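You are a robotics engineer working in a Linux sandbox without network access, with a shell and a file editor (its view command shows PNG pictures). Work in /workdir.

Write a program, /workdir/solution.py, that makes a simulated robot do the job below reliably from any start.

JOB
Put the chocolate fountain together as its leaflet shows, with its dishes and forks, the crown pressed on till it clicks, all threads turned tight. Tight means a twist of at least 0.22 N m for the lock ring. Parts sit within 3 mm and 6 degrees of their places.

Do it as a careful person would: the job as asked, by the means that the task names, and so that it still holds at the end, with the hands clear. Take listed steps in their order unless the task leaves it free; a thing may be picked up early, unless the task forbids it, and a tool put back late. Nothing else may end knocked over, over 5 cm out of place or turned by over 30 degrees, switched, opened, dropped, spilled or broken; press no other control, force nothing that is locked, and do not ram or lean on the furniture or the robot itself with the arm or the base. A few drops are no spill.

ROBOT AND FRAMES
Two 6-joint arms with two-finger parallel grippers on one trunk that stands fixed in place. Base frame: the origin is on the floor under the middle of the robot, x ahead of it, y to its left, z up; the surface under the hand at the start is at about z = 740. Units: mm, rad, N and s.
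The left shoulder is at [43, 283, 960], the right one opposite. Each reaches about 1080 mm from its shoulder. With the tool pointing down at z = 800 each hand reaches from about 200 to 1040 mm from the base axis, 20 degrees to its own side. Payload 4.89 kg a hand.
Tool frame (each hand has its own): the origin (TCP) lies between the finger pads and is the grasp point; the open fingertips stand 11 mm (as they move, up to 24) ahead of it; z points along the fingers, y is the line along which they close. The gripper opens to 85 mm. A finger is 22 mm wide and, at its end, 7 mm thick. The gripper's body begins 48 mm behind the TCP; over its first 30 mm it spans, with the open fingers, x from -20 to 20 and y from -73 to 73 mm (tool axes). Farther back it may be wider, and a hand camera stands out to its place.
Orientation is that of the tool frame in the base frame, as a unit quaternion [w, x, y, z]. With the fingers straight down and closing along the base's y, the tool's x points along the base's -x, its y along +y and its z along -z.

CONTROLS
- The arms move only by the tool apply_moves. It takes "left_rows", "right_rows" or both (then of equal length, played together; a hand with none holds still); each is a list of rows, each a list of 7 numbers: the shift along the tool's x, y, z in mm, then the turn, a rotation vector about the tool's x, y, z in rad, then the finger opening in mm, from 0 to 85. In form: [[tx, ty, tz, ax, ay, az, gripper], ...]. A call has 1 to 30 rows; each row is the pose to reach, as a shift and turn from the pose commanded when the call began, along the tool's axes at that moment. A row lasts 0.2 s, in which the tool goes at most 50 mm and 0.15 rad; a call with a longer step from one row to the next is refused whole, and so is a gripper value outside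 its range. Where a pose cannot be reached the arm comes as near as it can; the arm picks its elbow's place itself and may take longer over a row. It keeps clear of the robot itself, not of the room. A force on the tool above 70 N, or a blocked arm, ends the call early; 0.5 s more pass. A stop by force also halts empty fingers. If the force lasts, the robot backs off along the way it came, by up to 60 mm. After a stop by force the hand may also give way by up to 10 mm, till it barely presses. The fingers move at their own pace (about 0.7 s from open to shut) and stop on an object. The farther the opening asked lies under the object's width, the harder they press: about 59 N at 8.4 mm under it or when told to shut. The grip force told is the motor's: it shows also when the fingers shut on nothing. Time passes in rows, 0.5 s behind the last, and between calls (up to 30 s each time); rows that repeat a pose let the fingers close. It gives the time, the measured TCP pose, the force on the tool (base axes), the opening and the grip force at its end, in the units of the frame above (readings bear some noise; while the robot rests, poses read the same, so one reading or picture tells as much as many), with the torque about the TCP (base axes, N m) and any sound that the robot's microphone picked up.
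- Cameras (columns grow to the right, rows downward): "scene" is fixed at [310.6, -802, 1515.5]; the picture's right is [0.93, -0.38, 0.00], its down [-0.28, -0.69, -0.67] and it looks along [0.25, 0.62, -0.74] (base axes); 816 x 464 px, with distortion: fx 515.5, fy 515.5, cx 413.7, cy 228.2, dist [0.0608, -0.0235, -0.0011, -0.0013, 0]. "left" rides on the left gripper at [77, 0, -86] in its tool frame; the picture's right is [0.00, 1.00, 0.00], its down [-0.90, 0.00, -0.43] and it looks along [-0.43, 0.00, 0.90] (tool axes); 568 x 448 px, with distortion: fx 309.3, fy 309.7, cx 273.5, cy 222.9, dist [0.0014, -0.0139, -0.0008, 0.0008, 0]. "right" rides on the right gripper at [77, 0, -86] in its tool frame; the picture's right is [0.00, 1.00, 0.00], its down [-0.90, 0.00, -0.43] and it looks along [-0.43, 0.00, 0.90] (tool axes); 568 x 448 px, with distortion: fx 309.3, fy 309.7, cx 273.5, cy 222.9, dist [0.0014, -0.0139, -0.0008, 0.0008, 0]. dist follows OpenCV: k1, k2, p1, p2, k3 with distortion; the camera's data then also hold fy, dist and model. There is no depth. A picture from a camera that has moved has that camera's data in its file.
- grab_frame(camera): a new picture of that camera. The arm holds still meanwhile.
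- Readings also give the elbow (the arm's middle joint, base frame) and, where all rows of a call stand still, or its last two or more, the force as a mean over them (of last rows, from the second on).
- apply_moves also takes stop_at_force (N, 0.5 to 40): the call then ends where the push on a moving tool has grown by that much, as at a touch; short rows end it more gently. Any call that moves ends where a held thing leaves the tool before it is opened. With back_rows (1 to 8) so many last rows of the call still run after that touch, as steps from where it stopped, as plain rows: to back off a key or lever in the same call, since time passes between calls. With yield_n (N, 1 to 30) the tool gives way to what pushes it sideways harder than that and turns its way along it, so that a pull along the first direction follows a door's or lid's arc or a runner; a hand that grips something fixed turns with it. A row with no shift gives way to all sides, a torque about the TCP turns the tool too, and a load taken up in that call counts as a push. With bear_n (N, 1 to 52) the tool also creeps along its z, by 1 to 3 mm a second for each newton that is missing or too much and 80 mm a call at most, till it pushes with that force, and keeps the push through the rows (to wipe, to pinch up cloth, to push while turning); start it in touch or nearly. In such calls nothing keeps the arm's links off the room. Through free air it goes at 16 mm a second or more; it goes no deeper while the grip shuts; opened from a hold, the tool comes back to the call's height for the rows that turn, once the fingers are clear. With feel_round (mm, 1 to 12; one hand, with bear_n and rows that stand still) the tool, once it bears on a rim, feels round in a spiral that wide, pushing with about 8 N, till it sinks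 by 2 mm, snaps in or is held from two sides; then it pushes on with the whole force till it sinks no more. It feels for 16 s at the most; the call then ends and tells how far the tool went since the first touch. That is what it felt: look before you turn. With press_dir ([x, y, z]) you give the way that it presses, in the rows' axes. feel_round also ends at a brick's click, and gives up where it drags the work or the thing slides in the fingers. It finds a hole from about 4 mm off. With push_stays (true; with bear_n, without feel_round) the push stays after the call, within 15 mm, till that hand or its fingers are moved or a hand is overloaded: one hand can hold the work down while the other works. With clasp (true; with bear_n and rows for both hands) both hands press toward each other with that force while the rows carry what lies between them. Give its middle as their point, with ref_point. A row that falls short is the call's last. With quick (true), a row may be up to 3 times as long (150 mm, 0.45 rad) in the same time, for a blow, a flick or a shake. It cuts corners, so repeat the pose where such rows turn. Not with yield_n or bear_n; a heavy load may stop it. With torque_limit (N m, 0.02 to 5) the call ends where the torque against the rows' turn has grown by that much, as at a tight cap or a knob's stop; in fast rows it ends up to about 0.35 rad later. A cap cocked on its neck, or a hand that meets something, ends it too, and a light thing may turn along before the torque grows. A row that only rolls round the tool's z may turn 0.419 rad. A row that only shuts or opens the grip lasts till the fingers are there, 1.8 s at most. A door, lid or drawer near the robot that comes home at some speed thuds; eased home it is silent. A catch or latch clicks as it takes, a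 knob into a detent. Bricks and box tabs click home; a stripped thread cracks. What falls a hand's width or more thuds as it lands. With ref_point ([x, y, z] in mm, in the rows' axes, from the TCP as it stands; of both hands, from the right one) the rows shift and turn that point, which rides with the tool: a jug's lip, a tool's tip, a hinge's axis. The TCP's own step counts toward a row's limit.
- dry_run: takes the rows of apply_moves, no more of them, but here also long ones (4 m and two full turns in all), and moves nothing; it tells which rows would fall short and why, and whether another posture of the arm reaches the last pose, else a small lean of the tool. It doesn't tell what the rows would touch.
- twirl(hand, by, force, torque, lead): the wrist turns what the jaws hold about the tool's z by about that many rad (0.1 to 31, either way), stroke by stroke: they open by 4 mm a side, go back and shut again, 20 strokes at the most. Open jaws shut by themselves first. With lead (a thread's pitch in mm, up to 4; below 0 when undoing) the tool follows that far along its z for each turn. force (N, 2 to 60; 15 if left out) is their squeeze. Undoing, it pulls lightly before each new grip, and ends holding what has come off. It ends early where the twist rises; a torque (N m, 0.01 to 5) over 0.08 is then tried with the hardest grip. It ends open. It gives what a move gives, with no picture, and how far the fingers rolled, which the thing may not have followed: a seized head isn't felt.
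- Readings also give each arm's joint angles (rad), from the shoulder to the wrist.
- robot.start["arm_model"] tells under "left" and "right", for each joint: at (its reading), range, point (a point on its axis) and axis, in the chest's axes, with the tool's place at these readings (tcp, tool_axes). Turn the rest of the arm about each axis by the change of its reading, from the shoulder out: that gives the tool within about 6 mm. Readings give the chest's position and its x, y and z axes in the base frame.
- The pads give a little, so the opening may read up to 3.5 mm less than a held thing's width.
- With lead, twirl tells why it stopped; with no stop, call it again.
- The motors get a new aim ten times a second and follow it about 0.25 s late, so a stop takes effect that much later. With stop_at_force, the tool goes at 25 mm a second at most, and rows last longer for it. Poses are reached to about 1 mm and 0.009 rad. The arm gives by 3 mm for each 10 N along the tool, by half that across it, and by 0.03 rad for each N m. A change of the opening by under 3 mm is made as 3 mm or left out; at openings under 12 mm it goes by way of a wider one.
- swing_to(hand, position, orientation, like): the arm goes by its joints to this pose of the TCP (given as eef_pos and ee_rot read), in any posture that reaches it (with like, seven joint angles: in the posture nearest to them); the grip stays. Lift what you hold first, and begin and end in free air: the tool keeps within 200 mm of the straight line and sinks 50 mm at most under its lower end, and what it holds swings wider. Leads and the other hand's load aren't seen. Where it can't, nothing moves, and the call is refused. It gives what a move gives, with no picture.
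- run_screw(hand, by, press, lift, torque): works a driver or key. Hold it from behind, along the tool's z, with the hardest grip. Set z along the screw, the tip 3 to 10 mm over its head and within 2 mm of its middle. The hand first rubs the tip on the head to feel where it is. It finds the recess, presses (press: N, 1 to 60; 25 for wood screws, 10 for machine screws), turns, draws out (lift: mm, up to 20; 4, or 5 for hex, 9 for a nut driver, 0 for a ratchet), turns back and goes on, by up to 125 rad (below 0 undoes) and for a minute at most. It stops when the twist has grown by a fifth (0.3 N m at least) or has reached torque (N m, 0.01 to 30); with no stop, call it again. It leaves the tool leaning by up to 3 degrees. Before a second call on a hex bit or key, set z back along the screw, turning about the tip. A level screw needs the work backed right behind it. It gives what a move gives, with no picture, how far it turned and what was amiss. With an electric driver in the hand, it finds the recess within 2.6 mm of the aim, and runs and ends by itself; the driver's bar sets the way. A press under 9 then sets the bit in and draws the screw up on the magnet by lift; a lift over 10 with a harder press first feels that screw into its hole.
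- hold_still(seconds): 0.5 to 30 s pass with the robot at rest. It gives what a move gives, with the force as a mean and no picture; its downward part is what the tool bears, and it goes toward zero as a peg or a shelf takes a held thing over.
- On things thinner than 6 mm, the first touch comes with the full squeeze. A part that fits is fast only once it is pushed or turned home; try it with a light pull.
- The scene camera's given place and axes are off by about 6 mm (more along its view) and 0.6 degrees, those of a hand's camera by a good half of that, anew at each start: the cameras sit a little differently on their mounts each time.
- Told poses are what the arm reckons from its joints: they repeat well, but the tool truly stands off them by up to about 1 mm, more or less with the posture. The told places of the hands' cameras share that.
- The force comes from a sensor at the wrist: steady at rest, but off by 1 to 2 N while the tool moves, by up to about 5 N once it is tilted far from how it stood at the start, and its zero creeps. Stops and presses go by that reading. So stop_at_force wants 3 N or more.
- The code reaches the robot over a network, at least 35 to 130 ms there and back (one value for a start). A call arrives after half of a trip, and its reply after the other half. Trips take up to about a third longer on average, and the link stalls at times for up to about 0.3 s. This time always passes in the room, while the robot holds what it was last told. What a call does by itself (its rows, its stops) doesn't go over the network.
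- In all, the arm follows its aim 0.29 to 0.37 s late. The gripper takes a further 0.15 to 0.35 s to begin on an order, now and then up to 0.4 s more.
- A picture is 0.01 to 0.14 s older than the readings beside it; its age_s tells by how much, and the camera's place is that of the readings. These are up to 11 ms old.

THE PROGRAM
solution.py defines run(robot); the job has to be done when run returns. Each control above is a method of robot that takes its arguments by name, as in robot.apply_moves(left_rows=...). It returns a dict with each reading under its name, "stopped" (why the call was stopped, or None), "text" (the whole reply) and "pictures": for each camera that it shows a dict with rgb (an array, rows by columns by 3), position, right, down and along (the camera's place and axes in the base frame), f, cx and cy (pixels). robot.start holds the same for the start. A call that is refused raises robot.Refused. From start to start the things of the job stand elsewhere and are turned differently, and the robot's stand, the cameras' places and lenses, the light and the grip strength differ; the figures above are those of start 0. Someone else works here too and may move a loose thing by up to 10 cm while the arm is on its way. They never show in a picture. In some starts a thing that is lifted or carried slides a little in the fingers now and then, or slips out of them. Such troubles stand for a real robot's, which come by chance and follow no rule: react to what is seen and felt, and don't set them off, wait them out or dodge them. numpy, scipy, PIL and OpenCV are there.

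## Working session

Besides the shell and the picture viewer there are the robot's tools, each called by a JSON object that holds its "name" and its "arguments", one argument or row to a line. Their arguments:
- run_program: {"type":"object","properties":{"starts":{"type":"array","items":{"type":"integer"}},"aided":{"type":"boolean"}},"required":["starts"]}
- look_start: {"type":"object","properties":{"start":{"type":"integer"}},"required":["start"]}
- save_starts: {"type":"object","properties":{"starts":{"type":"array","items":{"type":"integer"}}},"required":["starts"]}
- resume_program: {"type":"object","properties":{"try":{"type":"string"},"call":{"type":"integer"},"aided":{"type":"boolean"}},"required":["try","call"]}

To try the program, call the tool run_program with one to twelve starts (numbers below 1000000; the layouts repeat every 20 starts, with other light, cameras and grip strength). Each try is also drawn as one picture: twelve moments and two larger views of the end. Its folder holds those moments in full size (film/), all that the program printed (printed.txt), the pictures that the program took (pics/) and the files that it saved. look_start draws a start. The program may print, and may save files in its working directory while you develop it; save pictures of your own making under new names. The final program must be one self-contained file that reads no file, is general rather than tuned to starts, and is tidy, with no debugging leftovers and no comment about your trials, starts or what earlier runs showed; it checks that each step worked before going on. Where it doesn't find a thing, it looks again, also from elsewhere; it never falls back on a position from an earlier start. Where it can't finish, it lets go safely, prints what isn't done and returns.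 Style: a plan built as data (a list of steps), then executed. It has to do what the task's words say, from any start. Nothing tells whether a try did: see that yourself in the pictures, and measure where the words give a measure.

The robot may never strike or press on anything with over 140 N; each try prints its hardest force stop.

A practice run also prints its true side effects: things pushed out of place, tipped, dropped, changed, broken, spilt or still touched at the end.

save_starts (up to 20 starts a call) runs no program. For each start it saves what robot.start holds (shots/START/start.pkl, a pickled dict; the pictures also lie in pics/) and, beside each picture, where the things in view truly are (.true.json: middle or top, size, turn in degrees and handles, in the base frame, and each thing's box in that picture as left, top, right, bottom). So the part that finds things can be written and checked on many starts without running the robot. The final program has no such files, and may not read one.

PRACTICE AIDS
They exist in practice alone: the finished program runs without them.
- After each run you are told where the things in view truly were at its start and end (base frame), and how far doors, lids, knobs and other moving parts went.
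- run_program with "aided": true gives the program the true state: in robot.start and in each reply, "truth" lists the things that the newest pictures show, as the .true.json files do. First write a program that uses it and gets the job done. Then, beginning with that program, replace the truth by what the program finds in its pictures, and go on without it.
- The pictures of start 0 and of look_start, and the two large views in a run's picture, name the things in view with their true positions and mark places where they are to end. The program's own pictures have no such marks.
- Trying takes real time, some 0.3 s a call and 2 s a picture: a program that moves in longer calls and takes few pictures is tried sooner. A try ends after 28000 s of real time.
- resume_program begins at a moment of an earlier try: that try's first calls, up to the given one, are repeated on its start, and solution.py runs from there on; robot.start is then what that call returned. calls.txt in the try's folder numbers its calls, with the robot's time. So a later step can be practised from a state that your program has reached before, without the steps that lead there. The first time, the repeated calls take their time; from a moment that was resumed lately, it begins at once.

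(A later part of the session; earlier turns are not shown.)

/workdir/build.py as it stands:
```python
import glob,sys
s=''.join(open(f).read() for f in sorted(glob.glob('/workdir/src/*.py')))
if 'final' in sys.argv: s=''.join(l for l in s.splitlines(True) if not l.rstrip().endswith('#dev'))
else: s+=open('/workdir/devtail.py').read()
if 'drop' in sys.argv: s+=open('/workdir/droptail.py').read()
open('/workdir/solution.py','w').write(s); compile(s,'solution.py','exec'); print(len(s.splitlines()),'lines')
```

{"name": "run_program", "arguments": {
  "starts": [330,331,332,333,334,335,336,337,338,339]
}}

```text
start 330: the program ran to its end; ended at 594 s after 259 calls; force stops 0; side effects: none; picture: runs/024_start330/film.png
truly, at the start (base frame, mm): fountain base middle [566.0, -103.0, 794.0], turned -89.0 degrees; dip dish middle [348.0, -206.0, 757.0], turned 18.0 degrees; dip dish middle [603.0, -481.0, 757.0], turned 175.0 degrees; steel basin middle [548.0, 113.0, 756.0], turned -87.0 degrees; plastic auger middle [671.0, 47.0, 797.0], turned -91.0 degrees; steel tower middle [724.0, -111.0, 806.0], turned -103.0 degrees; large tier middle [811.0, 108.0, 757.0], turned -21.0 degrees; medium tier middle [706.0, -317.0, 756.0], turned -81.0 degrees; small tier middle [708.0, -472.0, 755.0], turned -94.0 degrees; dipping fork middle [398.0, -343.0, 746.0], turned 165.0 degrees; dipping fork middle [504.0, -389.0, 746.0], turned 169.0 degrees; dipping fork middle [565.0, -365.0, 746.0], turned 179.0 degrees; dipping fork middle [612.0, -308.0, 746.0], turned -166.0 degrees; lock ring middle [498.0, -567.0, 747.0], turned 166.0 degrees; fountain crown middle [689.0, -608.0, 752.0], turned -41.0 degrees; short red candle middle [546.0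, 266.0, 771.0], turned -90.0 degrees
truly, at the end (base frame, mm): fountain base middle [566.0, -104.0, 794.0], turned -89.0 degrees; dip dish middle [500.0, -189.0, 773.0], turned 48.0 degrees; dip dish middle [496.0, -23.0, 773.0], turned 160.0 degrees; steel basin middle [566.0, -104.0, 818.0], turned -83.0 degrees; plastic auger middle [566.0, -104.0, 891.0], turned -92.0 degrees; steel tower middle [566.0, -104.0, 885.0], turned -102.0 degrees; large tier middle [566.0, -105.0, 858.0], turned -21.0 degrees; medium tier middle [566.0, -105.0, 889.0], turned -50.0 degrees; small tier middle [566.0, -104.0, 918.0], turned -93.0 degrees; dipping fork middle [606.0, -197.0, 834.0], turned 28.0 degrees; dipping fork middle [648.0, -196.0, 834.0], turned 32.0 degrees; dipping fork middle [601.0, -9.0, 834.0], turned -32.0 degrees; dipping fork middle [643.0, -8.0, 834.0], turned -18.0 degrees; fountain crown middle [566.0, -104.0, 953.0], turned -41.0 degrees

start 331: the program ran to its end; ended at 624 s after 266 calls; force stops 0; side effects: none; picture: runs/024_start331/film.png
truly, at the start (base frame, mm): fountain base middle [601.0, -105.0, 794.0], turned -178.0 degrees; dip dish middle [750.0, -604.0, 757.0], turned 176.0 degrees; dip dish middle [474.0, -341.0, 757.0], turned -161.0 degrees; steel basin middle [604.0, 137.0, 756.0], turned -110.0 degrees; plastic auger middle [800.0, 17.0, 797.0], turned -104.0 degrees; steel tower middle [803.0, -128.0, 806.0], turned -119.0 degrees; large tier middle [803.0, 156.0, 757.0], turned 109.0 degrees; medium tier middle [801.0, -270.0, 756.0], turned -84.0 degrees; small tier middle [548.0, -548.0, 755.0], turned 140.0 degrees; dipping fork middle [547.0, -320.0, 746.0], turned 178.0 degrees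; dipping fork middle [615.0, -327.0, 746.0], turned -175.0 degrees; dipping fork middle [661.0, -330.0, 746.0], turned -179.0 degrees; dipping fork middle [720.0, -340.0, 746.0], turned 177.0 degrees; lock ring middle [768.0, -475.0, 747.0], turned -17.0 degrees; fountain crown middle [865.0, -471.0, 752.0], turned -33.0 degrees; candle cup middle [578.0, 283.0, 753.0], turned 0.0 degrees
truly, at the end (base frame, mm): fountain base middle [600.0, -105.0, 794.0], turned -178.0 degrees; dip dish middle [515.0, -40.0, 773.0], turned 175.0 degrees; dip dish middle [681.0, -34.0, 773.0], turned -117.0 degrees; steel basin middle [600.0, -104.0, 818.0], turned -90.0 degrees; plastic auger middle [601.0, -105.0, 891.0], turned -104.0 degrees; steel tower middle [601.0, -105.0, 885.0], turned -119.0 degrees; large tier middle [601.0, -105.0, 858.0], turned 109.0 degrees; medium tier middle [601.0, -105.0, 889.0], turned -69.0 degrees; small tier middle [600.0, -105.0, 918.0], turned 140.0 degrees; dipping fork middle [697.0, -183.0, 834.0], turned 42.0 degrees; dipping fork middle [509.0, -188.0, 834.0], turned -12.0 degrees; dipping fork middle [507.0, -146.0, 834.0], turned -30.0 degrees; dipping fork middle [696.0, -140.0, 834.0], turned -109.0 degrees; fountain crown middle [601.0, -105.0, 953.0], turned -33.0 degrees
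  the lock ring is not where it was

start 332: the program ran to its end; ended at 645 s after 259 calls; force stops 0; side effects: none; picture: runs/024_start332/film.png
truly, at the start (base frame, mm): fountain base middle [688.0, 32.0, 794.0], turned -80.0 degrees; dip dish middle [634.0, -479.0, 757.0], turned 97.0 degrees; dip dish middle [701.0, -393.0, 757.0], turned 25.0 degrees; steel basin middle [720.0, 272.0, 756.0], turned -89.0 degrees; plastic auger middle [856.0, 191.0, 797.0], turned -87.0 degrees; steel tower middle [844.0, 254.0, 806.0], turned -106.0 degrees; large tier middle [964.0, 271.0, 757.0], turned -21.0 degrees; medium tier middle [812.0, -413.0, 756.0], turned -16.0 degrees; small tier middle [876.0, -8.0, 755.0], turned 78.0 degrees; dipping fork middle [627.0, -250.0, 746.0], turned 172.0 degrees; dipping fork middle [669.0, -244.0, 746.0], turned -179.0 degrees; dipping fork middle [845.0, -141.0, 746.0], turned 175.0 degrees; dipping fork middle [731.0, -232.0, 746.0], turned 165.0 degrees; lock ring middle [557.0, -157.0, 747.0], turned -129.0 degrees; fountain crown middle [972.0, -367.0, 752.0], turned -158.0 degrees; candle cup middle [628.0, 383.0, 753.0], turned 0.0 degrees
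truly, at the end (base frame, mm): fountain base middle [688.0, 32.0, 794.0], turned -80.0 degrees; dip dish middle [636.0, -62.0, 773.0], turned 127.0 degrees; dip dish middle [606.0, 102.0, 773.0], turned 11.0 degrees; steel basin middle [687.0, 32.0, 818.0], turned -90.0 degrees; plastic auger middle [687.0, 32.0, 891.0], turned -88.0 degrees; steel tower middle [688.0, 32.0, 885.0], turned -121.0 degrees; large tier middle [688.0, 33.0, 858.0], turned -21.0 degrees; medium tier middle [688.0, 32.0, 889.0], turned 29.0 degrees; small tier middle [688.0, 32.0, 918.0], turned 78.0 degrees; dipping fork middle [708.0, 131.0, 834.0], turned -25.0 degrees; dipping fork middle [783.0, -47.0, 834.0], turned 29.0 degrees; dipping fork middle [749.0, 139.0, 834.0], turned -22.0 degrees; dipping fork middle [742.0, -54.0, 834.0], turned 43.0 degrees; lock ring middle [688.0, 32.0, 812.0], turned -138.0 degrees; fountain crown middle [688.0, 32.0, 953.0], turned -158.0 degrees

start 333: the program ran to its end; ended at 621 s after 258 calls; force stops 0; side effects: none; picture: runs/024_start333/film.png
truly, at the start (base frame, mm): fountain base middle [484.0, 77.0, 794.0], turned -16.0 degrees; dip dish middle [740.0, 13.0, 757.0], turned -174.0 degrees; dip dish middle [482.0, -369.0, 757.0], turned -72.0 degrees; steel basin middle [547.0, 313.0, 756.0], turned -89.0 degrees; plastic auger middle [678.0, 272.0, 797.0], turned -66.0 degrees; steel tower middle [671.0, 337.0, 806.0], turned -17.0 degrees; large tier middle [884.0, 292.0, 757.0], turned -7.0 degrees; medium tier middle [718.0, -179.0, 756.0], turned -177.0 degrees; small tier middle [719.0, -424.0, 755.0], turned -100.0 degrees; dipping fork middle [415.0, -153.0, 746.0], turned -173.0 degrees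; dipping fork middle [539.0, -197.0, 746.0], turned -180.0 degrees; dipping fork middle [576.0, -161.0, 746.0], turned -173.0 degrees; dipping fork middle [620.0, -169.0, 746.0], turned -174.0 degrees; lock ring middle [616.0, -285.0, 747.0], turned -155.0 degrees; fountain crown middle [767.0, -319.0, 752.0], turned -26.0 degrees; short red candle middle [546.0, 466.0, 771.0], turned -90.0 degrees
truly, at the end (base frame, mm): fountain base middle [483.0, 77.0, 794.0], turned -16.0 degrees; dip dish middle [544.0, -12.0, 773.0], turned -99.0 degrees; dip dish middle [385.0, 34.0, 773.0], turned -42.0 degrees; steel basin middle [483.0, 77.0, 818.0], turned -89.0 degrees; plastic auger middle [483.0, 77.0, 891.0], turned -66.0 degrees; steel tower middle [484.0, 77.0, 885.0], turned -16.0 degrees; large tier middle [483.0, 77.0, 858.0], turned -7.0 degrees; medium tier middle [484.0, 78.0, 889.0], turned -177.0 degrees; small tier middle [484.0, 77.0, 918.0], turned -100.0 degrees; dipping fork middle [415.0, 180.0, 834.0], turned 50.0 degrees; dipping fork middle [403.0, 139.0, 834.0], turned 44.0 degrees; dipping fork middle [584.0, 87.0, 834.0], turned 126.0 degrees; dipping fork middle [596.0, 128.0, 834.0], turned -55.0 degrees; lock ring middle [483.0, 77.0, 812.0], turned -175.0 degrees; fountain crown middle [484.0, 77.0, 953.0], turned -25.0 degrees

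start 334: the program ran to its end; ended at 620 s after 258 calls; force stops 0; side effects: none; picture: runs/024_start334/film.png
truly, at the start (base frame, mm): fountain base middle [651.0, 13.0, 794.0], turned -98.0 degrees; dip dish middle [804.0, -302.0, 757.0], turned -73.0 degrees; dip dish middle [586.0, -454.0, 757.0], turned -30.0 degrees; steel basin middle [601.0, 248.0, 756.0], turned -89.0 degrees; plastic auger middle [758.0, 231.0, 797.0], turned -52.0 degrees; steel tower middle [839.0, 211.0, 806.0], turned 39.0 degrees; large tier middle [866.0, 318.0, 757.0], turned -90.0 degrees; medium tier middle [402.0, -171.0, 756.0], turned 22.0 degrees; small tier middle [810.0, -186.0, 755.0], turned -16.0 degrees; dipping fork middle [524.0, -207.0, 746.0], turned 154.0 degrees; dipping fork middle [621.0, -215.0, 746.0], turned 167.0 degrees; dipping fork middle [679.0, -221.0, 746.0], turned 178.0 degrees; dipping fork middle [728.0, -217.0, 746.0], turned 169.0 degrees; lock ring middle [773.0, -410.0, 747.0], turned -80.0 degrees; fountain crown middle [908.0, -380.0, 752.0], turned -16.0 degrees; short red candle middle [646.0, 416.0, 771.0], turned -90.0 degrees
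truly, at the end (base frame, mm): fountain base middle [651.0, 13.0, 794.0], turned -98.0 degrees; dip dish middle [571.0, -60.0, 773.0], turned -43.0 degrees; dip dish middle [595.0, 104.0, 773.0], turned -60.0 degrees; steel basin middle [650.0, 13.0, 818.0], turned -90.0 degrees; plastic auger middle [651.0, 13.0, 891.0], turned -52.0 degrees; steel tower middle [651.0, 13.0, 885.0], turned 39.0 degrees; large tier middle [650.0, 13.0, 858.0], turned -105.0 degrees; medium tier middle [650.0, 13.0, 889.0], turned 36.0 degrees; small tier middle [651.0, 13.0, 918.0], turned -17.0 degrees; dipping fork middle [743.0, 95.0, 834.0], turned -43.0 degrees; dipping fork middle [702.0, 101.0, 834.0], turned -30.0 degrees; dipping fork middle [675.0, -86.0, 834.0], turned 27.0 degrees; dipping fork middle [716.0, -92.0, 834.0], turned 17.0 degrees; lock ring middle [651.0, 13.0, 812.0], turned -54.0 degrees; fountain crown middle [651.0, 13.0, 953.0], turned -16.0 degrees

start 335: the program ran to its end; ended at 649 s after 261 calls; force stops 0; side effects: none; picture: runs/024_start335/film.png
truly, at the start (base frame, mm): fountain base middle [455.0, 20.0, 794.0], turned 5.0 degrees; dip dish middle [458.0, -427.0, 757.0], turned -178.0 degrees; dip dish middle [629.0, -365.0, 757.0], turned 89.0 degrees; steel basin middle [528.0, 256.0, 756.0], turned -15.0 degrees; plastic auger middle [732.0, 190.0, 797.0], turned -61.0 degrees; steel tower middle [716.0, -7.0, 806.0], turned -44.0 degrees; large tier middle [840.0, 289.0, 757.0], turned 68.0 degrees; medium tier middle [710.0, -177.0, 756.0], turned -102.0 degrees; small tier middle [717.0, -294.0, 755.0], turned -89.0 degrees; dipping fork middle [466.0, -232.0, 746.0], turned -177.0 degrees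; dipping fork middle [521.0, -242.0, 746.0], turned 179.0 degrees; dipping fork middle [576.0, -189.0, 746.0], turned -178.0 degrees; dipping fork middle [616.0, -197.0, 746.0], turned -172.0 degrees; lock ring middle [557.0, -455.0, 747.0], turned -135.0 degrees; fountain crown middle [907.0, -325.0, 752.0], turned -89.0 degrees; short red candle middle [546.0, 416.0, 771.0], turned -90.0 degrees
truly, at the end (base frame, mm): fountain base middle [455.0, 20.0, 794.0], turned 4.0 degrees; dip dish middle [542.0, -42.0, 773.0], turned 152.0 degrees; dip dish middle [378.0, -55.0, 773.0], turned 149.0 degrees; steel basin middle [454.0, 20.0, 818.0], turned -16.0 degrees; plastic auger middle [455.0, 20.0, 891.0], turned -61.0 degrees; steel tower middle [455.0, 20.0, 885.0], turned -44.0 degrees; large tier middle [454.0, 19.0, 858.0], turned 69.0 degrees; medium tier middle [454.0, 21.0, 889.0], turned -42.0 degrees; small tier middle [455.0, 20.0, 918.0], turned -59.0 degrees; dipping fork middle [358.0, 50.0, 834.0], turned 62.0 degrees; dipping fork middle [355.0, 92.0, 834.0], turned 58.0 degrees; dipping fork middle [546.0, 65.0, 834.0], turned 121.0 degrees; dipping fork middle [542.0, 107.0, 834.0], turned -53.0 degrees; fountain crown middle [455.0, 20.0, 953.0], turned -90.0 degrees

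start 336: the program ran to its end; ended at 630 s after 273 calls; force stops 0; side effects: none; picture: runs/024_start336/film.png
truly, at the start (base frame, mm): fountain base middle [541.0, -75.0, 794.0], turned -92.0 degrees; dip dish middle [448.0, -425.0, 757.0], turned 79.0 degrees; dip dish middle [341.0, -173.0, 757.0], turned 143.0 degrees; steel basin middle [617.0, 175.0, 756.0], turned -96.0 degrees; plastic auger middle [735.0, 42.0, 797.0], turned -69.0 degrees; steel tower middle [740.0, -54.0, 806.0], turned 39.0 degrees; large tier middle [846.0, 188.0, 757.0], turned -88.0 degrees; medium tier middle [719.0, -307.0, 756.0], turned -86.0 degrees; small tier middle [656.0, -568.0, 755.0], turned 57.0 degrees; dipping fork middle [429.0, -309.0, 746.0], turned -162.0 degrees; dipping fork middle [496.0, -304.0, 746.0], turned 164.0 degrees; dipping fork middle [577.0, -285.0, 746.0], turned -172.0 degrees; dipping fork middle [631.0, -321.0, 746.0], turned 170.0 degrees; lock ring middle [616.0, -460.0, 747.0], turned 54.0 degrees; fountain crown middle [715.0, -430.0, 752.0], turned 119.0 degrees; short red candle middle [546.0, 316.0, 771.0], turned -90.0 degrees
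truly, at the end (base frame, mm): fountain base middle [541.0, -75.0, 794.0], turned -92.0 degrees; dip dish middle [476.0, 10.0, 773.0], turned 63.0 degrees; dip dish middle [471.0, -156.0, 773.0], turned -174.0 degrees; steel basin middle [541.0, -76.0, 818.0], turned -92.0 degrees; plastic auger middle [542.0, -75.0, 891.0], turned -69.0 degrees; steel tower middle [542.0, -75.0, 885.0], turned 36.0 degrees; large tier middle [541.0, -74.0, 858.0], turned -143.0 degrees; medium tier middle [542.0, -75.0, 889.0], turned -56.0 degrees; small tier middle [542.0, -75.0, 918.0], turned 46.0 degrees; dipping fork middle [576.0, -171.0, 834.0], turned 32.0 degrees; dipping fork middle [618.0, -172.0, 834.0], turned 28.0 degrees; dipping fork middle [582.0, 18.0, 834.0], turned -23.0 degrees; dipping fork middle [624.0, 16.0, 834.0], turned -41.0 degrees; fountain crown middle [542.0, -75.0, 953.0], turned 120.0 degrees
  the dish is not where it was

start 337: the program ran to its end; ended at 664 s after 258 calls; force stops 0; side effects: none; picture: runs/024_start337/film.png
truly, at the start (base frame, mm): fountain base middle [457.0, 12.0, 794.0], turned -96.0 degrees; dip dish middle [610.0, -479.0, 757.0], turned 155.0 degrees; dip dish middle [435.0, -376.0, 757.0], turned -105.0 degrees; steel basin middle [603.0, 278.0, 756.0], turned -101.0 degrees; plastic auger middle [655.0, 86.0, 797.0], turned -70.0 degrees; steel tower middle [716.0, -51.0, 806.0], turned 177.0 degrees; large tier middle [848.0, 262.0, 757.0], turned -17.0 degrees; medium tier middle [738.0, -182.0, 756.0], turned -91.0 degrees; small tier middle [690.0, -293.0, 755.0], turned -98.0 degrees; dipping fork middle [391.0, -209.0, 746.0], turned 160.0 degrees; dipping fork middle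 [462.0, -221.0, 746.0], turned 178.0 degrees; dipping fork middle [498.0, -222.0, 746.0], turned -179.0 degrees; dipping fork middle [577.0, -254.0, 746.0], turned 168.0 degrees; lock ring middle [823.0, -377.0, 747.0], turned 42.0 degrees; fountain crown middle [766.0, -463.0, 752.0], turned -102.0 degrees; short red candle middle [546.0, 416.0, 771.0], turned -90.0 degrees
truly, at the end (base frame, mm): fountain base middle [457.0, 12.0, 794.0], turned -96.0 degrees; dip dish middle [397.0, 101.0, 773.0], turned 125.0 degrees; dip dish middle [380.0, -64.0, 773.0], turned -60.0 degrees; steel basin middle [457.0, 12.0, 818.0], turned -100.0 degrees; plastic auger middle [457.0, 11.0, 891.0], turned -70.0 degrees; steel tower middle [457.0, 12.0, 885.0], turned -177.0 degrees; large tier middle [457.0, 12.0, 858.0], turned -48.0 degrees; medium tier middle [456.0, 12.0, 889.0], turned -91.0 degrees; small tier middle [457.0, 12.0, 918.0], turned -96.0 degrees; dipping fork middle [484.0, -86.0, 834.0], turned 23.0 degrees; dipping fork middle [526.0, -91.0, 834.0], turned 26.0 degrees; dipping fork middle [504.0, 101.0, 834.0], turned -60.0 degrees; dipping fork middle [546.0, 96.0, 834.0], turned -58.0 degrees; fountain crown middle [457.0, 12.0, 953.0], turned -101.0 degrees

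start 338: the program ran to its end; ended at 697 s after 285 calls; force stops 0; side effects: none; picture: runs/024_start338/film.png
truly, at the start (base frame, mm): fountain base middle [618.0, 16.0, 794.0], turned -99.0 degrees; dip dish middle [536.0, -346.0, 757.0], turned 126.0 degrees; dip dish middle [555.0, -457.0, 757.0], turned 18.0 degrees; steel basin middle [539.0, 257.0, 756.0], turned 2.0 degrees; plastic auger middle [729.0, 222.0, 797.0], turned -59.0 degrees; steel tower middle [747.0, 308.0, 806.0], turned -165.0 degrees; large tier middle [857.0, 300.0, 757.0], turned 86.0 degrees; medium tier middle [744.0, -227.0, 756.0], turned -91.0 degrees; small tier middle [826.0, -347.0, 755.0], turned -60.0 degrees; dipping fork middle [473.0, -205.0, 746.0], turned 178.0 degrees; dipping fork middle [538.0, -209.0, 746.0], turned 161.0 degrees; dipping fork middle [606.0, -241.0, 746.0], turned -180.0 degrees; dipping fork middle [656.0, -248.0, 746.0], turned 171.0 degrees; lock ring middle [349.0, -156.0, 747.0], turned -158.0 degrees; fountain crown middle [720.0, -492.0, 752.0], turned 17.0 degrees; candle cup middle [528.0, 383.0, 753.0], turned 0.0 degrees
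truly, at the end (base frame, mm): fountain base middle [617.0, 16.0, 794.0], turned -99.0 degrees; dip dish middle [537.0, -57.0, 773.0], turned 157.0 degrees; dip dish middle [563.0, 108.0, 773.0], turned -12.0 degrees; steel basin middle [617.0, 15.0, 818.0], turned 2.0 degrees; plastic auger middle [617.0, 16.0, 891.0], turned -60.0 degrees; steel tower middle [618.0, 15.0, 885.0], turned -165.0 degrees; large tier middle [617.0, 15.0, 858.0], turned 86.0 degrees; medium tier middle [617.0, 15.0, 889.0], turned -61.0 degrees; small tier middle [617.0, 15.0, 918.0], turned -60.0 degrees; dipping fork middle [711.0, 96.0, 834.0], turned 114.0 degrees; dipping fork middle [682.0, -90.0, 834.0], turned 13.0 degrees; dipping fork middle [640.0, -84.0, 834.0], turned 20.0 degrees; lock ring middle [617.0, 16.0, 812.0], turned -147.0 degrees; fountain crown middle [618.0, 15.0, 953.0], turned 17.0 degrees
  the fork does not go onto its seat

start 339: the program ran to its end; ended at 630 s after 260 calls; force stops 0; side effects: none; picture: runs/024_start339/film.png
truly, at the start (base frame, mm): fountain base middle [650.0, 30.0, 794.0], turned -89.0 degrees; dip dish middle [452.0, -112.0, 757.0], turned -6.0 degrees; dip dish middle [504.0, -441.0, 757.0], turned -130.0 degrees; steel basin middle [671.0, 250.0, 756.0], turned -84.0 degrees; plastic auger middle [855.0, 105.0, 797.0], turned -128.0 degrees; steel tower middle [814.0, -11.0, 806.0], turned -132.0 degrees; large tier middle [923.0, 250.0, 757.0], turned 100.0 degrees; medium tier middle [811.0, -154.0, 756.0], turned -90.0 degrees; small tier middle [937.0, -462.0, 755.0], turned -129.0 degrees; dipping fork middle [542.0, -218.0, 746.0], turned -154.0 degrees; dipping fork middle [618.0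, -176.0, 746.0], turned 167.0 degrees; dipping fork middle [677.0, -174.0, 746.0], turned 173.0 degrees; dipping fork middle [728.0, -206.0, 746.0], turned -172.0 degrees; lock ring middle [669.0, -502.0, 747.0], turned 118.0 degrees; fountain crown middle [793.0, -273.0, 752.0], turned -44.0 degrees; short red candle middle [646.0, 416.0, 771.0], turned -90.0 degrees
truly, at the end (base frame, mm): fountain base middle [650.0, 30.0, 794.0], turned -89.0 degrees; dip dish middle [582.0, -54.0, 773.0], turned -7.0 degrees; dip dish middle [581.0, 111.0, 773.0], turned -144.0 degrees; steel basin middle [649.0, 30.0, 818.0], turned -80.0 degrees; plastic auger middle [650.0, 30.0, 891.0], turned -128.0 degrees; steel tower middle [649.0, 30.0, 885.0], turned -134.0 degrees; large tier middle [649.0, 31.0, 858.0], turned 101.0 degrees; medium tier middle [649.0, 30.0, 889.0], turned -90.0 degrees; small tier middle [649.0, 30.0, 918.0], turned -83.0 degrees; dipping fork middle [728.0, 125.0, 834.0], turned -20.0 degrees; dipping fork middle [689.0, -63.0, 834.0], turned 30.0 degrees; dipping fork middle [731.0, -63.0, 834.0], turned 22.0 degrees; dipping fork middle [686.0, 125.0, 834.0], turned -24.0 degrees; lock ring middle [650.0, 30.0, 812.0], turned 172.0 degrees; fountain crown middle [649.0, 30.0, 953.0], turned -44.0 degrees
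```

```bash
cd /workdir; cp solution.py tmp/solution_024.py; awk '/done: crown pressed/{f=1} f{print}' runs/024_start338/notes.txt | grep -v TOOLDIFF | cut -c1-210
```

```text
done: crown pressed till it clicks
    choice 1.0 right [ 537.9 -209.7  746.3] [-1.9 -0.8  0. ]
    sight fork 0.4 [-0.  -0.9 -0. ] [(0.4, array([ 0. , -0.9,  0. ]))] #60
    sight fork 0.37 [ 0.4  0.  -0. ] [(0.38, array([0.3, 0. , 0. ]))] #61
    grip 12.5 12.6 [ 1.  -0.9  0.6]
    load [0.45, 0.43, 0.42, 0.41, 0.34] moved [-0.4 -0.6  0.6] [ 0.3 -0.  -0.3] #62
    fountain 0.65 0.18 [ 0.4 -0.7 -0. ] 0.1
    said t=522 [721.5  75.6 882.6] w 12.5 F [0.2, 1.7, 0.3] ['stopped in row 18 (right hand): the force on the tool changed by as much as was asked; ']
    down [0.6 0.8 0.5]
    down [0.6 0.8 0.5]
    down [0.6 0.8 0.5]
    down [0.6 0.8 0.5]
    down [0.6 0.8 0.5]
    down [0.6 0.8 0.5]
    check fork 0.53 0.74 [-0.4  0.6 -0.4] 0.3 #63
done: fork 1 into its holder
    choice 0.4 right [ 472.6 -205.8  746.3] [-1.6 -0.8  0. ]
    sight fork 0.38 [ 0.9 -0.8 -0. ] [(0.38, array([ 0.9, -0.8,  0. ]))] #64
    sight fork 0.39 [ 0.   0.1 -0. ] [(0.39, array([0. , 0.1, 0. ]))] #65
    grip 12.5 12.6 [ 0.2 -0.6  0.7]
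    load [0.53, 0.51, 0.53, 0.51, 0.42] moved [ 0.4 -0.6 -2. ] [ 0.5 -0.  -0.5] #66
    fountain 0.6 0.2 [-0.8  1.2  0. ] 0.2
    said t=556 [653.1 112.5 882.8] w 12.5 F [2.5, -2.0, -0.5] ['stopped in row 18 (right hand): the force on the tool changed by as much as was asked; ']
    down [-0.1  0.3  2. ]
    down [-0.1  0.3  2. ]
    down [-0.1  0.3  2. ]
    down [-0.1  0.3  2. ]
    down [-0.1  0.3  2. ]
    down [-0.1  0.3  2. ]
    check fork 0.47 0.74 [ 1.2 -0.4  0.9] 0.9 #67
done: fork 2 into its holder
    choice 1.12 right [ 606.2 -242.3  746.3] [-1.6 -0.6 -0. ]
    sight fork 0.39 [ 0.8  0.1 -0. ] [(0.39, array([0.8, 0.1, 0. ]))] #68
    sight fork 0.37 [ 0.1 -0.2 -0. ] [(0.36, array([ 0.1, -0.1,  0. ]))] #69
    grip 12.5 12.6 [ 0.  -0.   0.4]
    load [0.62, 0.6, 0.54, 0.6, 0.58] moved [-0.3 -0.4  0.7] [ 0.3 -0.  -0.5] #70
    fountain 0.64 0.07 [-1.  -0.4  0. ] -0.0
    said t=586 [660.2 -96.3 879.5] w 12.5 F [4.5, -1.0, -2.5] ['stopped in row 19 (right hand): the force on the tool changed by as much as was asked; ']
    down [0.4 0.3 0.7]
    down [0.4 0.3 0.7]
    down [0.4 0.3 0.7]
    down [0.4 0.3 0.7]
    down [0.4 0.3 0.7]
    down [0.4 0.3 0.7]
    check fork 0.54 0.73 [ 1.1  0.4 -0.2] 0.2 #71
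done: fork 3 into its holder
    choice 0.39 right [ 656.2 -248.4  746.3] [-1.7 -0.8 -0. ]
    sight fork 0.41 [ 0.8 -0.9 -0. ] [(0.3, array([ 2.3, -1.2,  0. ]))] #72
    sight fork 0.4 [ 0.4  0.1 -0. ] [(0.4, array([0.3, 0.1, 0. ]))] #73
    grip 12.5 12.6 [-0.5 -0.1 -0.3]
    load [0.47, 0.47, 0.45, 0.49, 0.37] moved [-1.  -0.6  1.1] [ 0.4 -0.  -0.4] #74
    fountain 0.59 0.21 [0.8 0.1 0. ] -0.5
    said t=616 [619.6 -91.7 938.1] w 12.5 F [3.9, -0.7, -1.9] ['stopped in row 6 (right hand): the force on the tool changed by as much as was asked; ']
    down [-0.   0.3 56.5]
    down [-0.   0.3 56.5]
    down [-0.   0.3 56.5]
    down [-0.   0.3 56.5]
    down [-0.   0.3 56.5]
    down [-0.   0.3 56.5]
    load [0.53, 0.51, 0.48, 0.48, 0.43] moved [ 0.4 -0.2 -0.4] [ 0.2 -0.  -0.2] #75
    fountain 0.57 0.21 [0.1 0.1 0. ] -0.1
    said t=622 [620.3 -91.8 938.1] w 12.5 F [3.3, -1.3, -1.6] ['stopped in row 5 (right hand): the force on the tool changed by as much as was asked; ']
    down [-0.3 -0.4 56.4]
    down [-0.3 -0.4 56.4]
    down [-0.3 -0.4 56.4]
    down [-0.3 -0.4 56.4]
    down [-0.3 -0.4 56.4]
    down [-0.3 -0.4 56.4]
  the fork does not go onto its seat
    put down 0.21 [ 611.2 -294.8  766.9] [-1.2 -0.8 -0. ] 1.57
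    said t=634 [ 611.1 -293.8  766.1] w 12.5 F [0.1, 0.5, 0.9] ['stopped in row 16 (right hand): the force on the tool changed by as much as was asked; ']
    found fork 0.38 [ 594.7 -250.4  746.3] 1.57
    choice 0.29 right [ 594.7 -250.4  746.3] [-1.2 -0.8 -0. ]
    sight fork 0.39 [ 0.2  0.6 -0. ] [(0.39, array([ 0.2,  0.5, -0. ]))] #78
    sight fork 0.38 [ 0.3 -0.2 -0. ] [(0.38, array([ 0.2, -0.2,  0. ]))] #79
    grip 12.5 12.6 [ 0.3  0.2 -0.6]
    load [0.47, 0.45, 0.44, 0.47, 0.39] moved [ 0.1 -0.6 -0.7] [ 0.4 -0.  -0.4] #80
    fountain 0.61 0.2 [-0.2 -0.2  0. ] 0.1
    said t=674 [622.4 -91.5 882.5] w 12.5 F [3.0, -1.2, -2.6] ['stopped in row 19 (right hand): the force on the tool changed by as much as was asked; ']
    down [0.3 0.1 1.7]
    down [0.3 0.1 1.7]
    down [0.3 0.1 1.7]
    down [0.3 0.1 1.7]
    down [0.3 0.1 1.7]
    down [0.3 0.1 1.7]
    check fork 0.36 0.74 [ 1.2 -0.   0.3] 0.6 #81
done: fork 4 into its holder
    check dish 0.63 1.18 [ 1.  -1.3 -0.9] 0.7 #83
    check basin 0.49 1.16 [ 0.5 -0.3 -0.2] 0.7 #83
    check large tier 0.62 0.71 [ 0.9 -0.6 -1. ] 0.6 #83
    check medium tier 0.48 0.77 [ 0.7 -0.6 -0.4] 1.0 #83
    check small tier 0.35 1.44 [ 0.6 -0.5 -0.3] 0.7 #83
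    check crown 0.3 1.47 [0.3 0.7 1.4] 0.6 #83
    check fork 0.46 0.93 [ 0.4 -0.1 -0.7] 0.1 #83
    check fork 0.48 1.33 [ 2.1 -0.2 -0.3] 0.8 #83
    check fork 0.42 0.59 [ 0.7 -0.2 -0.1] 0.3 #83
    check fork 0.48 0.74 [ 2.3 -0.1  0.3] 0.6 #83
done: all looked over
done: hands clear
```

View /workdir/runs/024_start338/film.png

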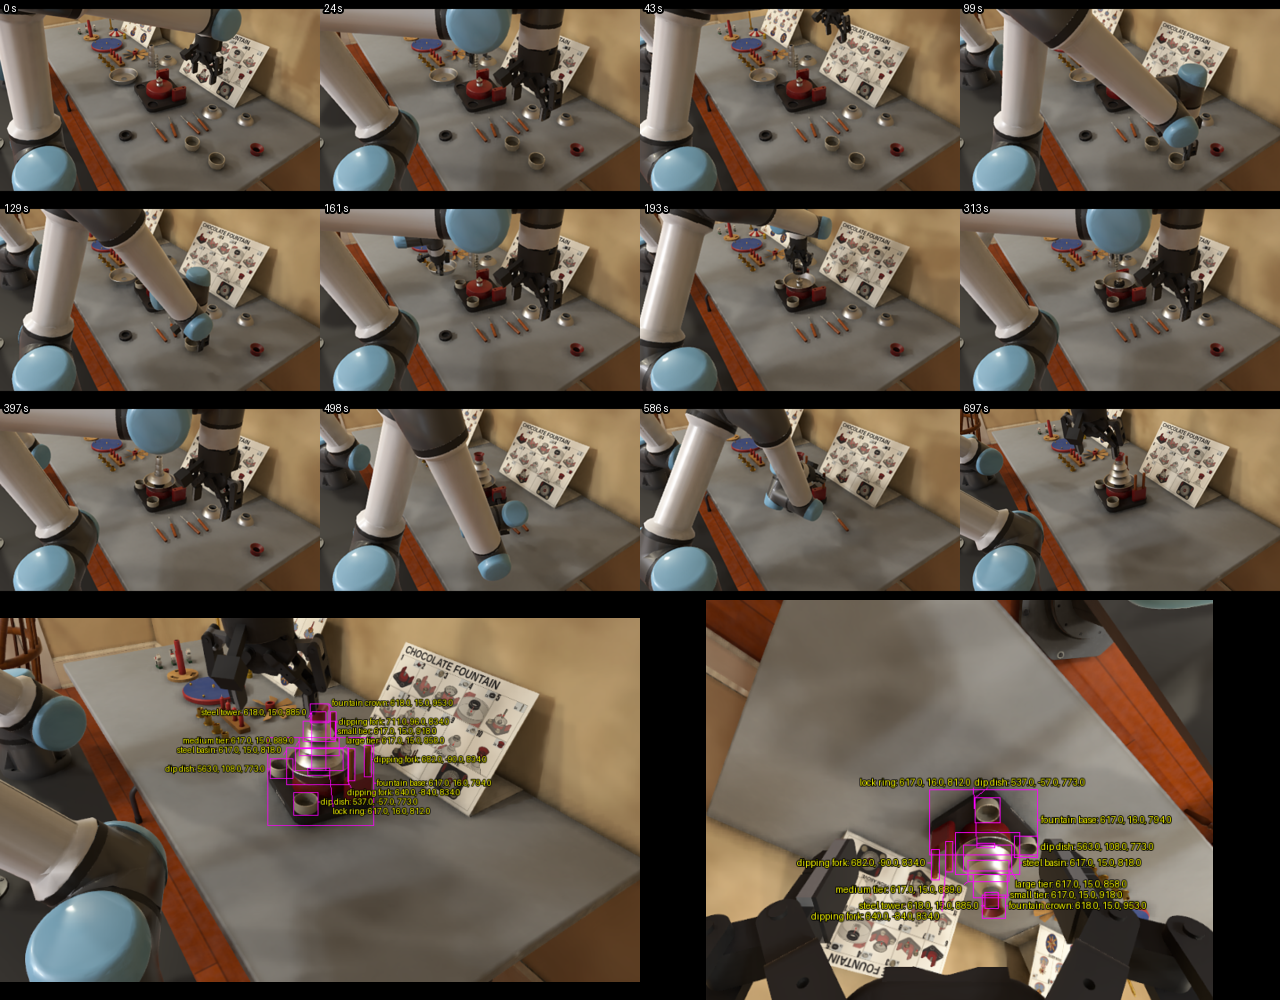

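```bash
cd /workdir && python3 build.py drop
```

```text
1888 lines
```

{"name": "run_program", "arguments": {
  "starts": [312,300,302,305,306],
  "aided": true
}}

```text
start 312: the program ran to its end; ended at 1009 s after 397 calls; force stops 0; side effects: none; picture: runs/025_start312/film.png
truly, at the start (base frame, mm): fountain base middle [688.0, 32.0, 794.0], turned -80.0 degrees; dip dish middle [634.0, -479.0, 757.0], turned 97.0 degrees; dip dish middle [701.0, -393.0, 757.0], turned 25.0 degrees; steel basin middle [720.0, 272.0, 756.0], turned -89.0 degrees; plastic auger middle [856.0, 191.0, 797.0], turned -87.0 degrees; steel tower middle [844.0, 254.0, 806.0], turned -106.0 degrees; large tier middle [964.0, 271.0, 757.0], turned -21.0 degrees; medium tier middle [812.0, -413.0, 756.0], turned -16.0 degrees; small tier middle [876.0, -8.0, 755.0], turned 78.0 degrees; dipping fork middle [627.0, -250.0, 746.0], turned 172.0 degrees; dipping fork middle [669.0, -244.0, 746.0], turned -179.0 degrees; dipping fork middle [845.0, -141.0, 746.0], turned 175.0 degrees; dipping fork middle [731.0, -232.0, 746.0], turned 165.0 degrees; lock ring middle [557.0, -157.0, 747.0], turned -129.0 degrees; fountain crown middle [972.0, -367.0, 752.0], turned -158.0 degrees; candle cup middle [628.0, 383.0, 753.0], turned 0.0 degrees
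truly, at the end (base frame, mm): fountain base middle [688.0, 32.0, 794.0], turned -80.0 degrees; dip dish middle [636.0, -61.0, 773.0], turned -158.0 degrees; dip dish middle [606.0, 101.0, 773.0], turned 10.0 degrees; steel basin middle [687.0, 32.0, 818.0], turned -90.0 degrees; plastic auger middle [688.0, 32.0, 891.0], turned 33.0 degrees; steel tower middle [688.0, 32.0, 885.0], turned -166.0 degrees; large tier middle [688.0, 31.0, 858.0], turned -21.0 degrees; medium tier middle [688.0, 31.0, 889.0], turned 14.0 degrees; small tier middle [688.0, 31.0, 918.0], turned 47.0 degrees; dipping fork middle [708.0, 131.0, 834.0], turned -24.0 degrees; dipping fork middle [783.0, -47.0, 834.0], turned 29.0 degrees; dipping fork middle [749.0, 139.0, 834.0], turned -20.0 degrees; dipping fork middle [742.0, -54.0, 834.0], turned 43.0 degrees; lock ring middle [688.0, 32.0, 812.0], turned -148.0 degrees; fountain crown middle [688.0, 32.0, 953.0], turned -153.0 degrees
  the lock ring is not where it was
  the auger slipped out of the fingers
  the tower slipped out of the fingers
  the crown slipped out of the fingers
  the fork does not go onto its seat
  the fork does not go onto its seat

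start 300: the program ran to its end; ended at 759 s after 324 calls; force stops 0; side effects: none; picture: runs/025_start300/film.png
truly, at the start (base frame, mm): fountain base middle [692.0, -38.0, 794.0], turned -91.0 degrees; dip dish middle [480.0, -485.0, 757.0], turned 146.0 degrees; dip dish middle [726.0, -498.0, 757.0], turned -70.0 degrees; steel basin middle [527.0, 193.0, 756.0], turned 168.0 degrees; plastic auger middle [839.0, -20.0, 797.0], turned -87.0 degrees; steel tower middle [925.0, 140.0, 806.0], turned -6.0 degrees; large tier middle [771.0, 222.0, 757.0], turned -125.0 degrees; medium tier middle [817.0, -230.0, 756.0], turned -99.0 degrees; small tier middle [794.0, -342.0, 755.0], turned -80.0 degrees; dipping fork middle [543.0, -260.0, 746.0], turned 162.0 degrees; dipping fork middle [618.0, -311.0, 746.0], turned -165.0 degrees; dipping fork middle [679.0, -242.0, 746.0], turned 180.0 degrees; dipping fork middle [721.0, -263.0, 746.0], turned -176.0 degrees; lock ring middle [414.0, -137.0, 747.0], turned -124.0 degrees; fountain crown middle [841.0, -463.0, 752.0], turned 30.0 degrees; short red candle middle [646.0, 366.0, 771.0], turned -90.0 degrees
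truly, at the end (base frame, mm): fountain base middle [690.0, -38.0, 794.0], turned -91.0 degrees; dip dish middle [622.0, 45.0, 773.0], turned 128.0 degrees; dip dish middle [621.0, -121.0, 773.0], turned -25.0 degrees; steel basin middle [690.0, -37.0, 818.0], turned 170.0 degrees; plastic auger middle [690.0, -38.0, 891.0], turned -83.0 degrees; steel tower middle [690.0, -38.0, 885.0], turned 0.0 degrees; large tier middle [690.0, -38.0, 858.0], turned -125.0 degrees; medium tier middle [690.0, -38.0, 889.0], turned -99.0 degrees; small tier middle [690.0, -38.0, 918.0], turned -80.0 degrees; dipping fork middle [729.0, 56.0, 834.0], turned -35.0 degrees; dipping fork middle [771.0, 56.0, 834.0], turned -32.0 degrees; dipping fork middle [727.0, -132.0, 834.0], turned 29.0 degrees; dipping fork middle [769.0, -133.0, 834.0], turned 18.0 degrees; lock ring middle [690.0, -38.0, 812.0], turned -129.0 degrees; fountain crown middle [690.0, -38.0, 953.0], turned 135.0 degrees
  the auger slipped out of the fingers
  the tower slipped out of the fingers
  the crown slipped out of the fingers
  the crown has to be set down and taken anew

start 302: the program ran to its end; ended at 992 s after 391 calls; force stops 0; side effects: none; picture: runs/025_start302/film.png
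truly, at the start (base frame, mm): fountain base middle [662.0, -92.0, 794.0], turned -179.0 degrees; dip dish middle [418.0, -312.0, 757.0], turned 161.0 degrees; dip dish middle [617.0, -576.0, 757.0], turned 40.0 degrees; steel basin middle [654.0, 155.0, 756.0], turned -81.0 degrees; plastic auger middle [809.0, 143.0, 797.0], turned -118.0 degrees; steel tower middle [784.0, 64.0, 806.0], turned -78.0 degrees; large tier middle [954.0, 102.0, 757.0], turned -87.0 degrees; medium tier middle [802.0, -291.0, 756.0], turned -78.0 degrees; small tier middle [886.0, -513.0, 755.0], turned 174.0 degrees; dipping fork middle [494.0, -280.0, 746.0], turned 170.0 degrees; dipping fork middle [571.0, -343.0, 746.0], turned -178.0 degrees; dipping fork middle [629.0, -284.0, 746.0], turned -171.0 degrees; dipping fork middle [683.0, -306.0, 746.0], turned 179.0 degrees; lock ring middle [710.0, -444.0, 747.0], turned 117.0 degrees; fountain crown middle [736.0, -570.0, 752.0], turned 22.0 degrees; candle cup middle [578.0, 283.0, 753.0], turned 0.0 degrees
truly, at the end (base frame, mm): fountain base middle [662.0, -92.0, 794.0], turned -179.0 degrees; dip dish middle [744.0, -22.0, 773.0], turned -169.0 degrees; dip dish middle [577.0, -25.0, 773.0], turned 40.0 degrees; steel basin middle [662.0, -91.0, 818.0], turned -56.0 degrees; plastic auger middle [662.0, -91.0, 891.0], turned 174.0 degrees; steel tower middle [662.0, -92.0, 885.0], turned -168.0 degrees; large tier middle [662.0, -92.0, 858.0], turned -88.0 degrees; medium tier middle [662.0, -92.0, 889.0], turned -78.0 degrees; small tier middle [662.0, -92.0, 918.0], turned 174.0 degrees; dipping fork middle [756.0, -128.0, 834.0], turned -101.0 degrees; dipping fork middle [757.0, -171.0, 834.0], turned 31.0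 degrees; dipping fork middle [568.0, -131.0, 834.0], turned -22.0 degrees; dipping fork middle [569.0, -173.0, 834.0], turned -18.0 degrees; fountain crown middle [662.0, -92.0, 953.0], turned 12.0 degrees
  the auger slipped out of the fingers
  the auger has shifted in the fingers
  the tower slipped out of the fingers
  the tower has shifted in the fingers
  the crown slipped out of the fingers

start 305: the program ran to its end; ended at 768 s after 310 calls; force stops 0; side effects: none; picture: runs/025_start305/film.png
truly, at the start (base frame, mm): fountain base middle [538.0, 107.0, 794.0], turned -3.0 degrees; dip dish middle [378.0, -95.0, 757.0], turned -126.0 degrees; dip dish middle [740.0, -406.0, 757.0], turned 141.0 degrees; steel basin middle [732.0, 342.0, 756.0], turned -172.0 degrees; plastic auger middle [816.0, 166.0, 797.0], turned -69.0 degrees; steel tower middle [728.0, 92.0, 806.0], turned 65.0 degrees; large tier middle [959.0, 310.0, 757.0], turned -114.0 degrees; medium tier middle [812.0, -24.0, 756.0], turned -104.0 degrees; small tier middle [817.0, -152.0, 755.0], turned -129.0 degrees; dipping fork middle [485.0, -151.0, 746.0], turned 143.0 degrees; dipping fork middle [612.0, -185.0, 746.0], turned -162.0 degrees; dipping fork middle [681.0, -129.0, 746.0], turned -173.0 degrees; dipping fork middle [733.0, -173.0, 746.0], turned -176.0 degrees; lock ring middle [1008.0, -327.0, 747.0], turned -178.0 degrees; fountain crown middle [527.0, -364.0, 752.0], turned -138.0 degrees; short red candle middle [646.0, 466.0, 771.0], turned -90.0 degrees
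truly, at the end (base frame, mm): fountain base middle [538.0, 107.0, 794.0], turned -2.0 degrees; dip dish middle [451.0, 42.0, 773.0], turned -126.0 degrees; dip dish middle [618.0, 35.0, 773.0], turned 126.0 degrees; steel basin middle [537.0, 106.0, 818.0], turned -167.0 degrees; steel tower middle [538.0, 107.0, 885.0], turned 58.0 degrees; large tier middle [538.0, 107.0, 858.0], turned -113.0 degrees; medium tier middle [538.0, 107.0, 889.0], turned -80.0 degrees; small tier middle [538.0, 107.0, 918.0], turned -128.0 degrees; dipping fork middle [633.0, 140.0, 834.0], turned 112.0 degrees; dipping fork middle [447.0, 191.0, 834.0], turned 31.0 degrees; dipping fork middle [635.0, 182.0, 834.0], turned 110.0 degrees; dipping fork middle [445.0, 149.0, 834.0], turned 32.0 degrees; lock ring middle [538.0, 107.0, 812.0], turned 141.0 degrees; fountain crown middle [538.0, 107.0, 953.0], turned -138.0 degrees
  the auger slipped out of the fingers
  the tower slipped out of the fingers
  the crown slipped out of the fingers

start 306: the program ran to its end; ended at 860 s after 305 calls; force stops 0; side effects: fountain tower on the floor; picture: runs/025_start306/film.png
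truly, at the start (base frame, mm): fountain base middle [645.0, -91.0, 794.0], turned -91.0 degrees; dip dish middle [381.0, -376.0, 757.0], turned 56.0 degrees; dip dish middle [376.0, -199.0, 757.0], turned 176.0 degrees; steel basin middle [419.0, 62.0, 756.0], turned 63.0 degrees; plastic auger middle [813.0, 93.0, 797.0], turned -103.0 degrees; steel tower middle [742.0, 98.0, 806.0], turned 88.0 degrees; large tier middle [861.0, 209.0, 757.0], turned -101.0 degrees; medium tier middle [759.0, -378.0, 756.0], turned 27.0 degrees; small tier middle [877.0, -534.0, 755.0], turned -82.0 degrees; dipping fork middle [464.0, -225.0, 746.0], turned -158.0 degrees; dipping fork middle [530.0, -345.0, 746.0], turned 172.0 degrees; dipping fork middle [603.0, -339.0, 746.0], turned -150.0 degrees; dipping fork middle [669.0, -300.0, 746.0], turned -175.0 degrees; lock ring middle [529.0, -569.0, 747.0], turned 94.0 degrees; fountain crown middle [662.0, -502.0, 752.0], turned 67.0 degrees; short red candle middle [596.0, 316.0, 771.0], turned -90.0 degrees
truly, at the end (base frame, mm): fountain base middle [645.0, -91.0, 794.0], turned -91.0 degrees; dip dish middle [576.0, -173.0, 773.0], turned 101.0 degrees; dip dish middle [578.0, -7.0, 773.0], turned 132.0 degrees; steel basin middle [644.0, -92.0, 818.0], turned 60.0 degrees; plastic auger middle [644.0, -91.0, 891.0], turned -105.0 degrees; steel tower middle [102.0, 486.0, 21.0], turned -77.0 degrees; large tier middle [863.0, 213.0, 757.0], turned -101.0 degrees; medium tier middle [759.0, -378.0, 756.0], turned 27.0 degrees; small tier middle [877.0, -534.0, 755.0], turned -82.0 degrees; dipping fork middle [464.0, -225.0, 746.0], turned -158.0 degrees; dipping fork middle [530.0, -345.0, 746.0], turned 172.0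 degrees; dipping fork middle [603.0, -339.0, 746.0], turned -150.0 degrees; dipping fork middle [669.0, -300.0, 746.0], turned -175.0 degrees; lock ring middle [645.0, -91.0, 812.0], turned 102.0 degrees; fountain crown middle [662.0, -502.0, 752.0], turned 67.0 degrees
  the auger slipped out of the fingers
  the auger has to be set down and taken anew
  the tower slipped out of the fingers
Stopped: the tower is nowhere to be seen. Not done: tower over the auger; large tier onto the tower; medium tier onto the tower; small tier onto the tower; crown onto the tower; crown pressed till it clicks; fork 1 into its holder; fork 2 into its holder; fork 3 into its holder; fork 4 into its holder; all looked over
```

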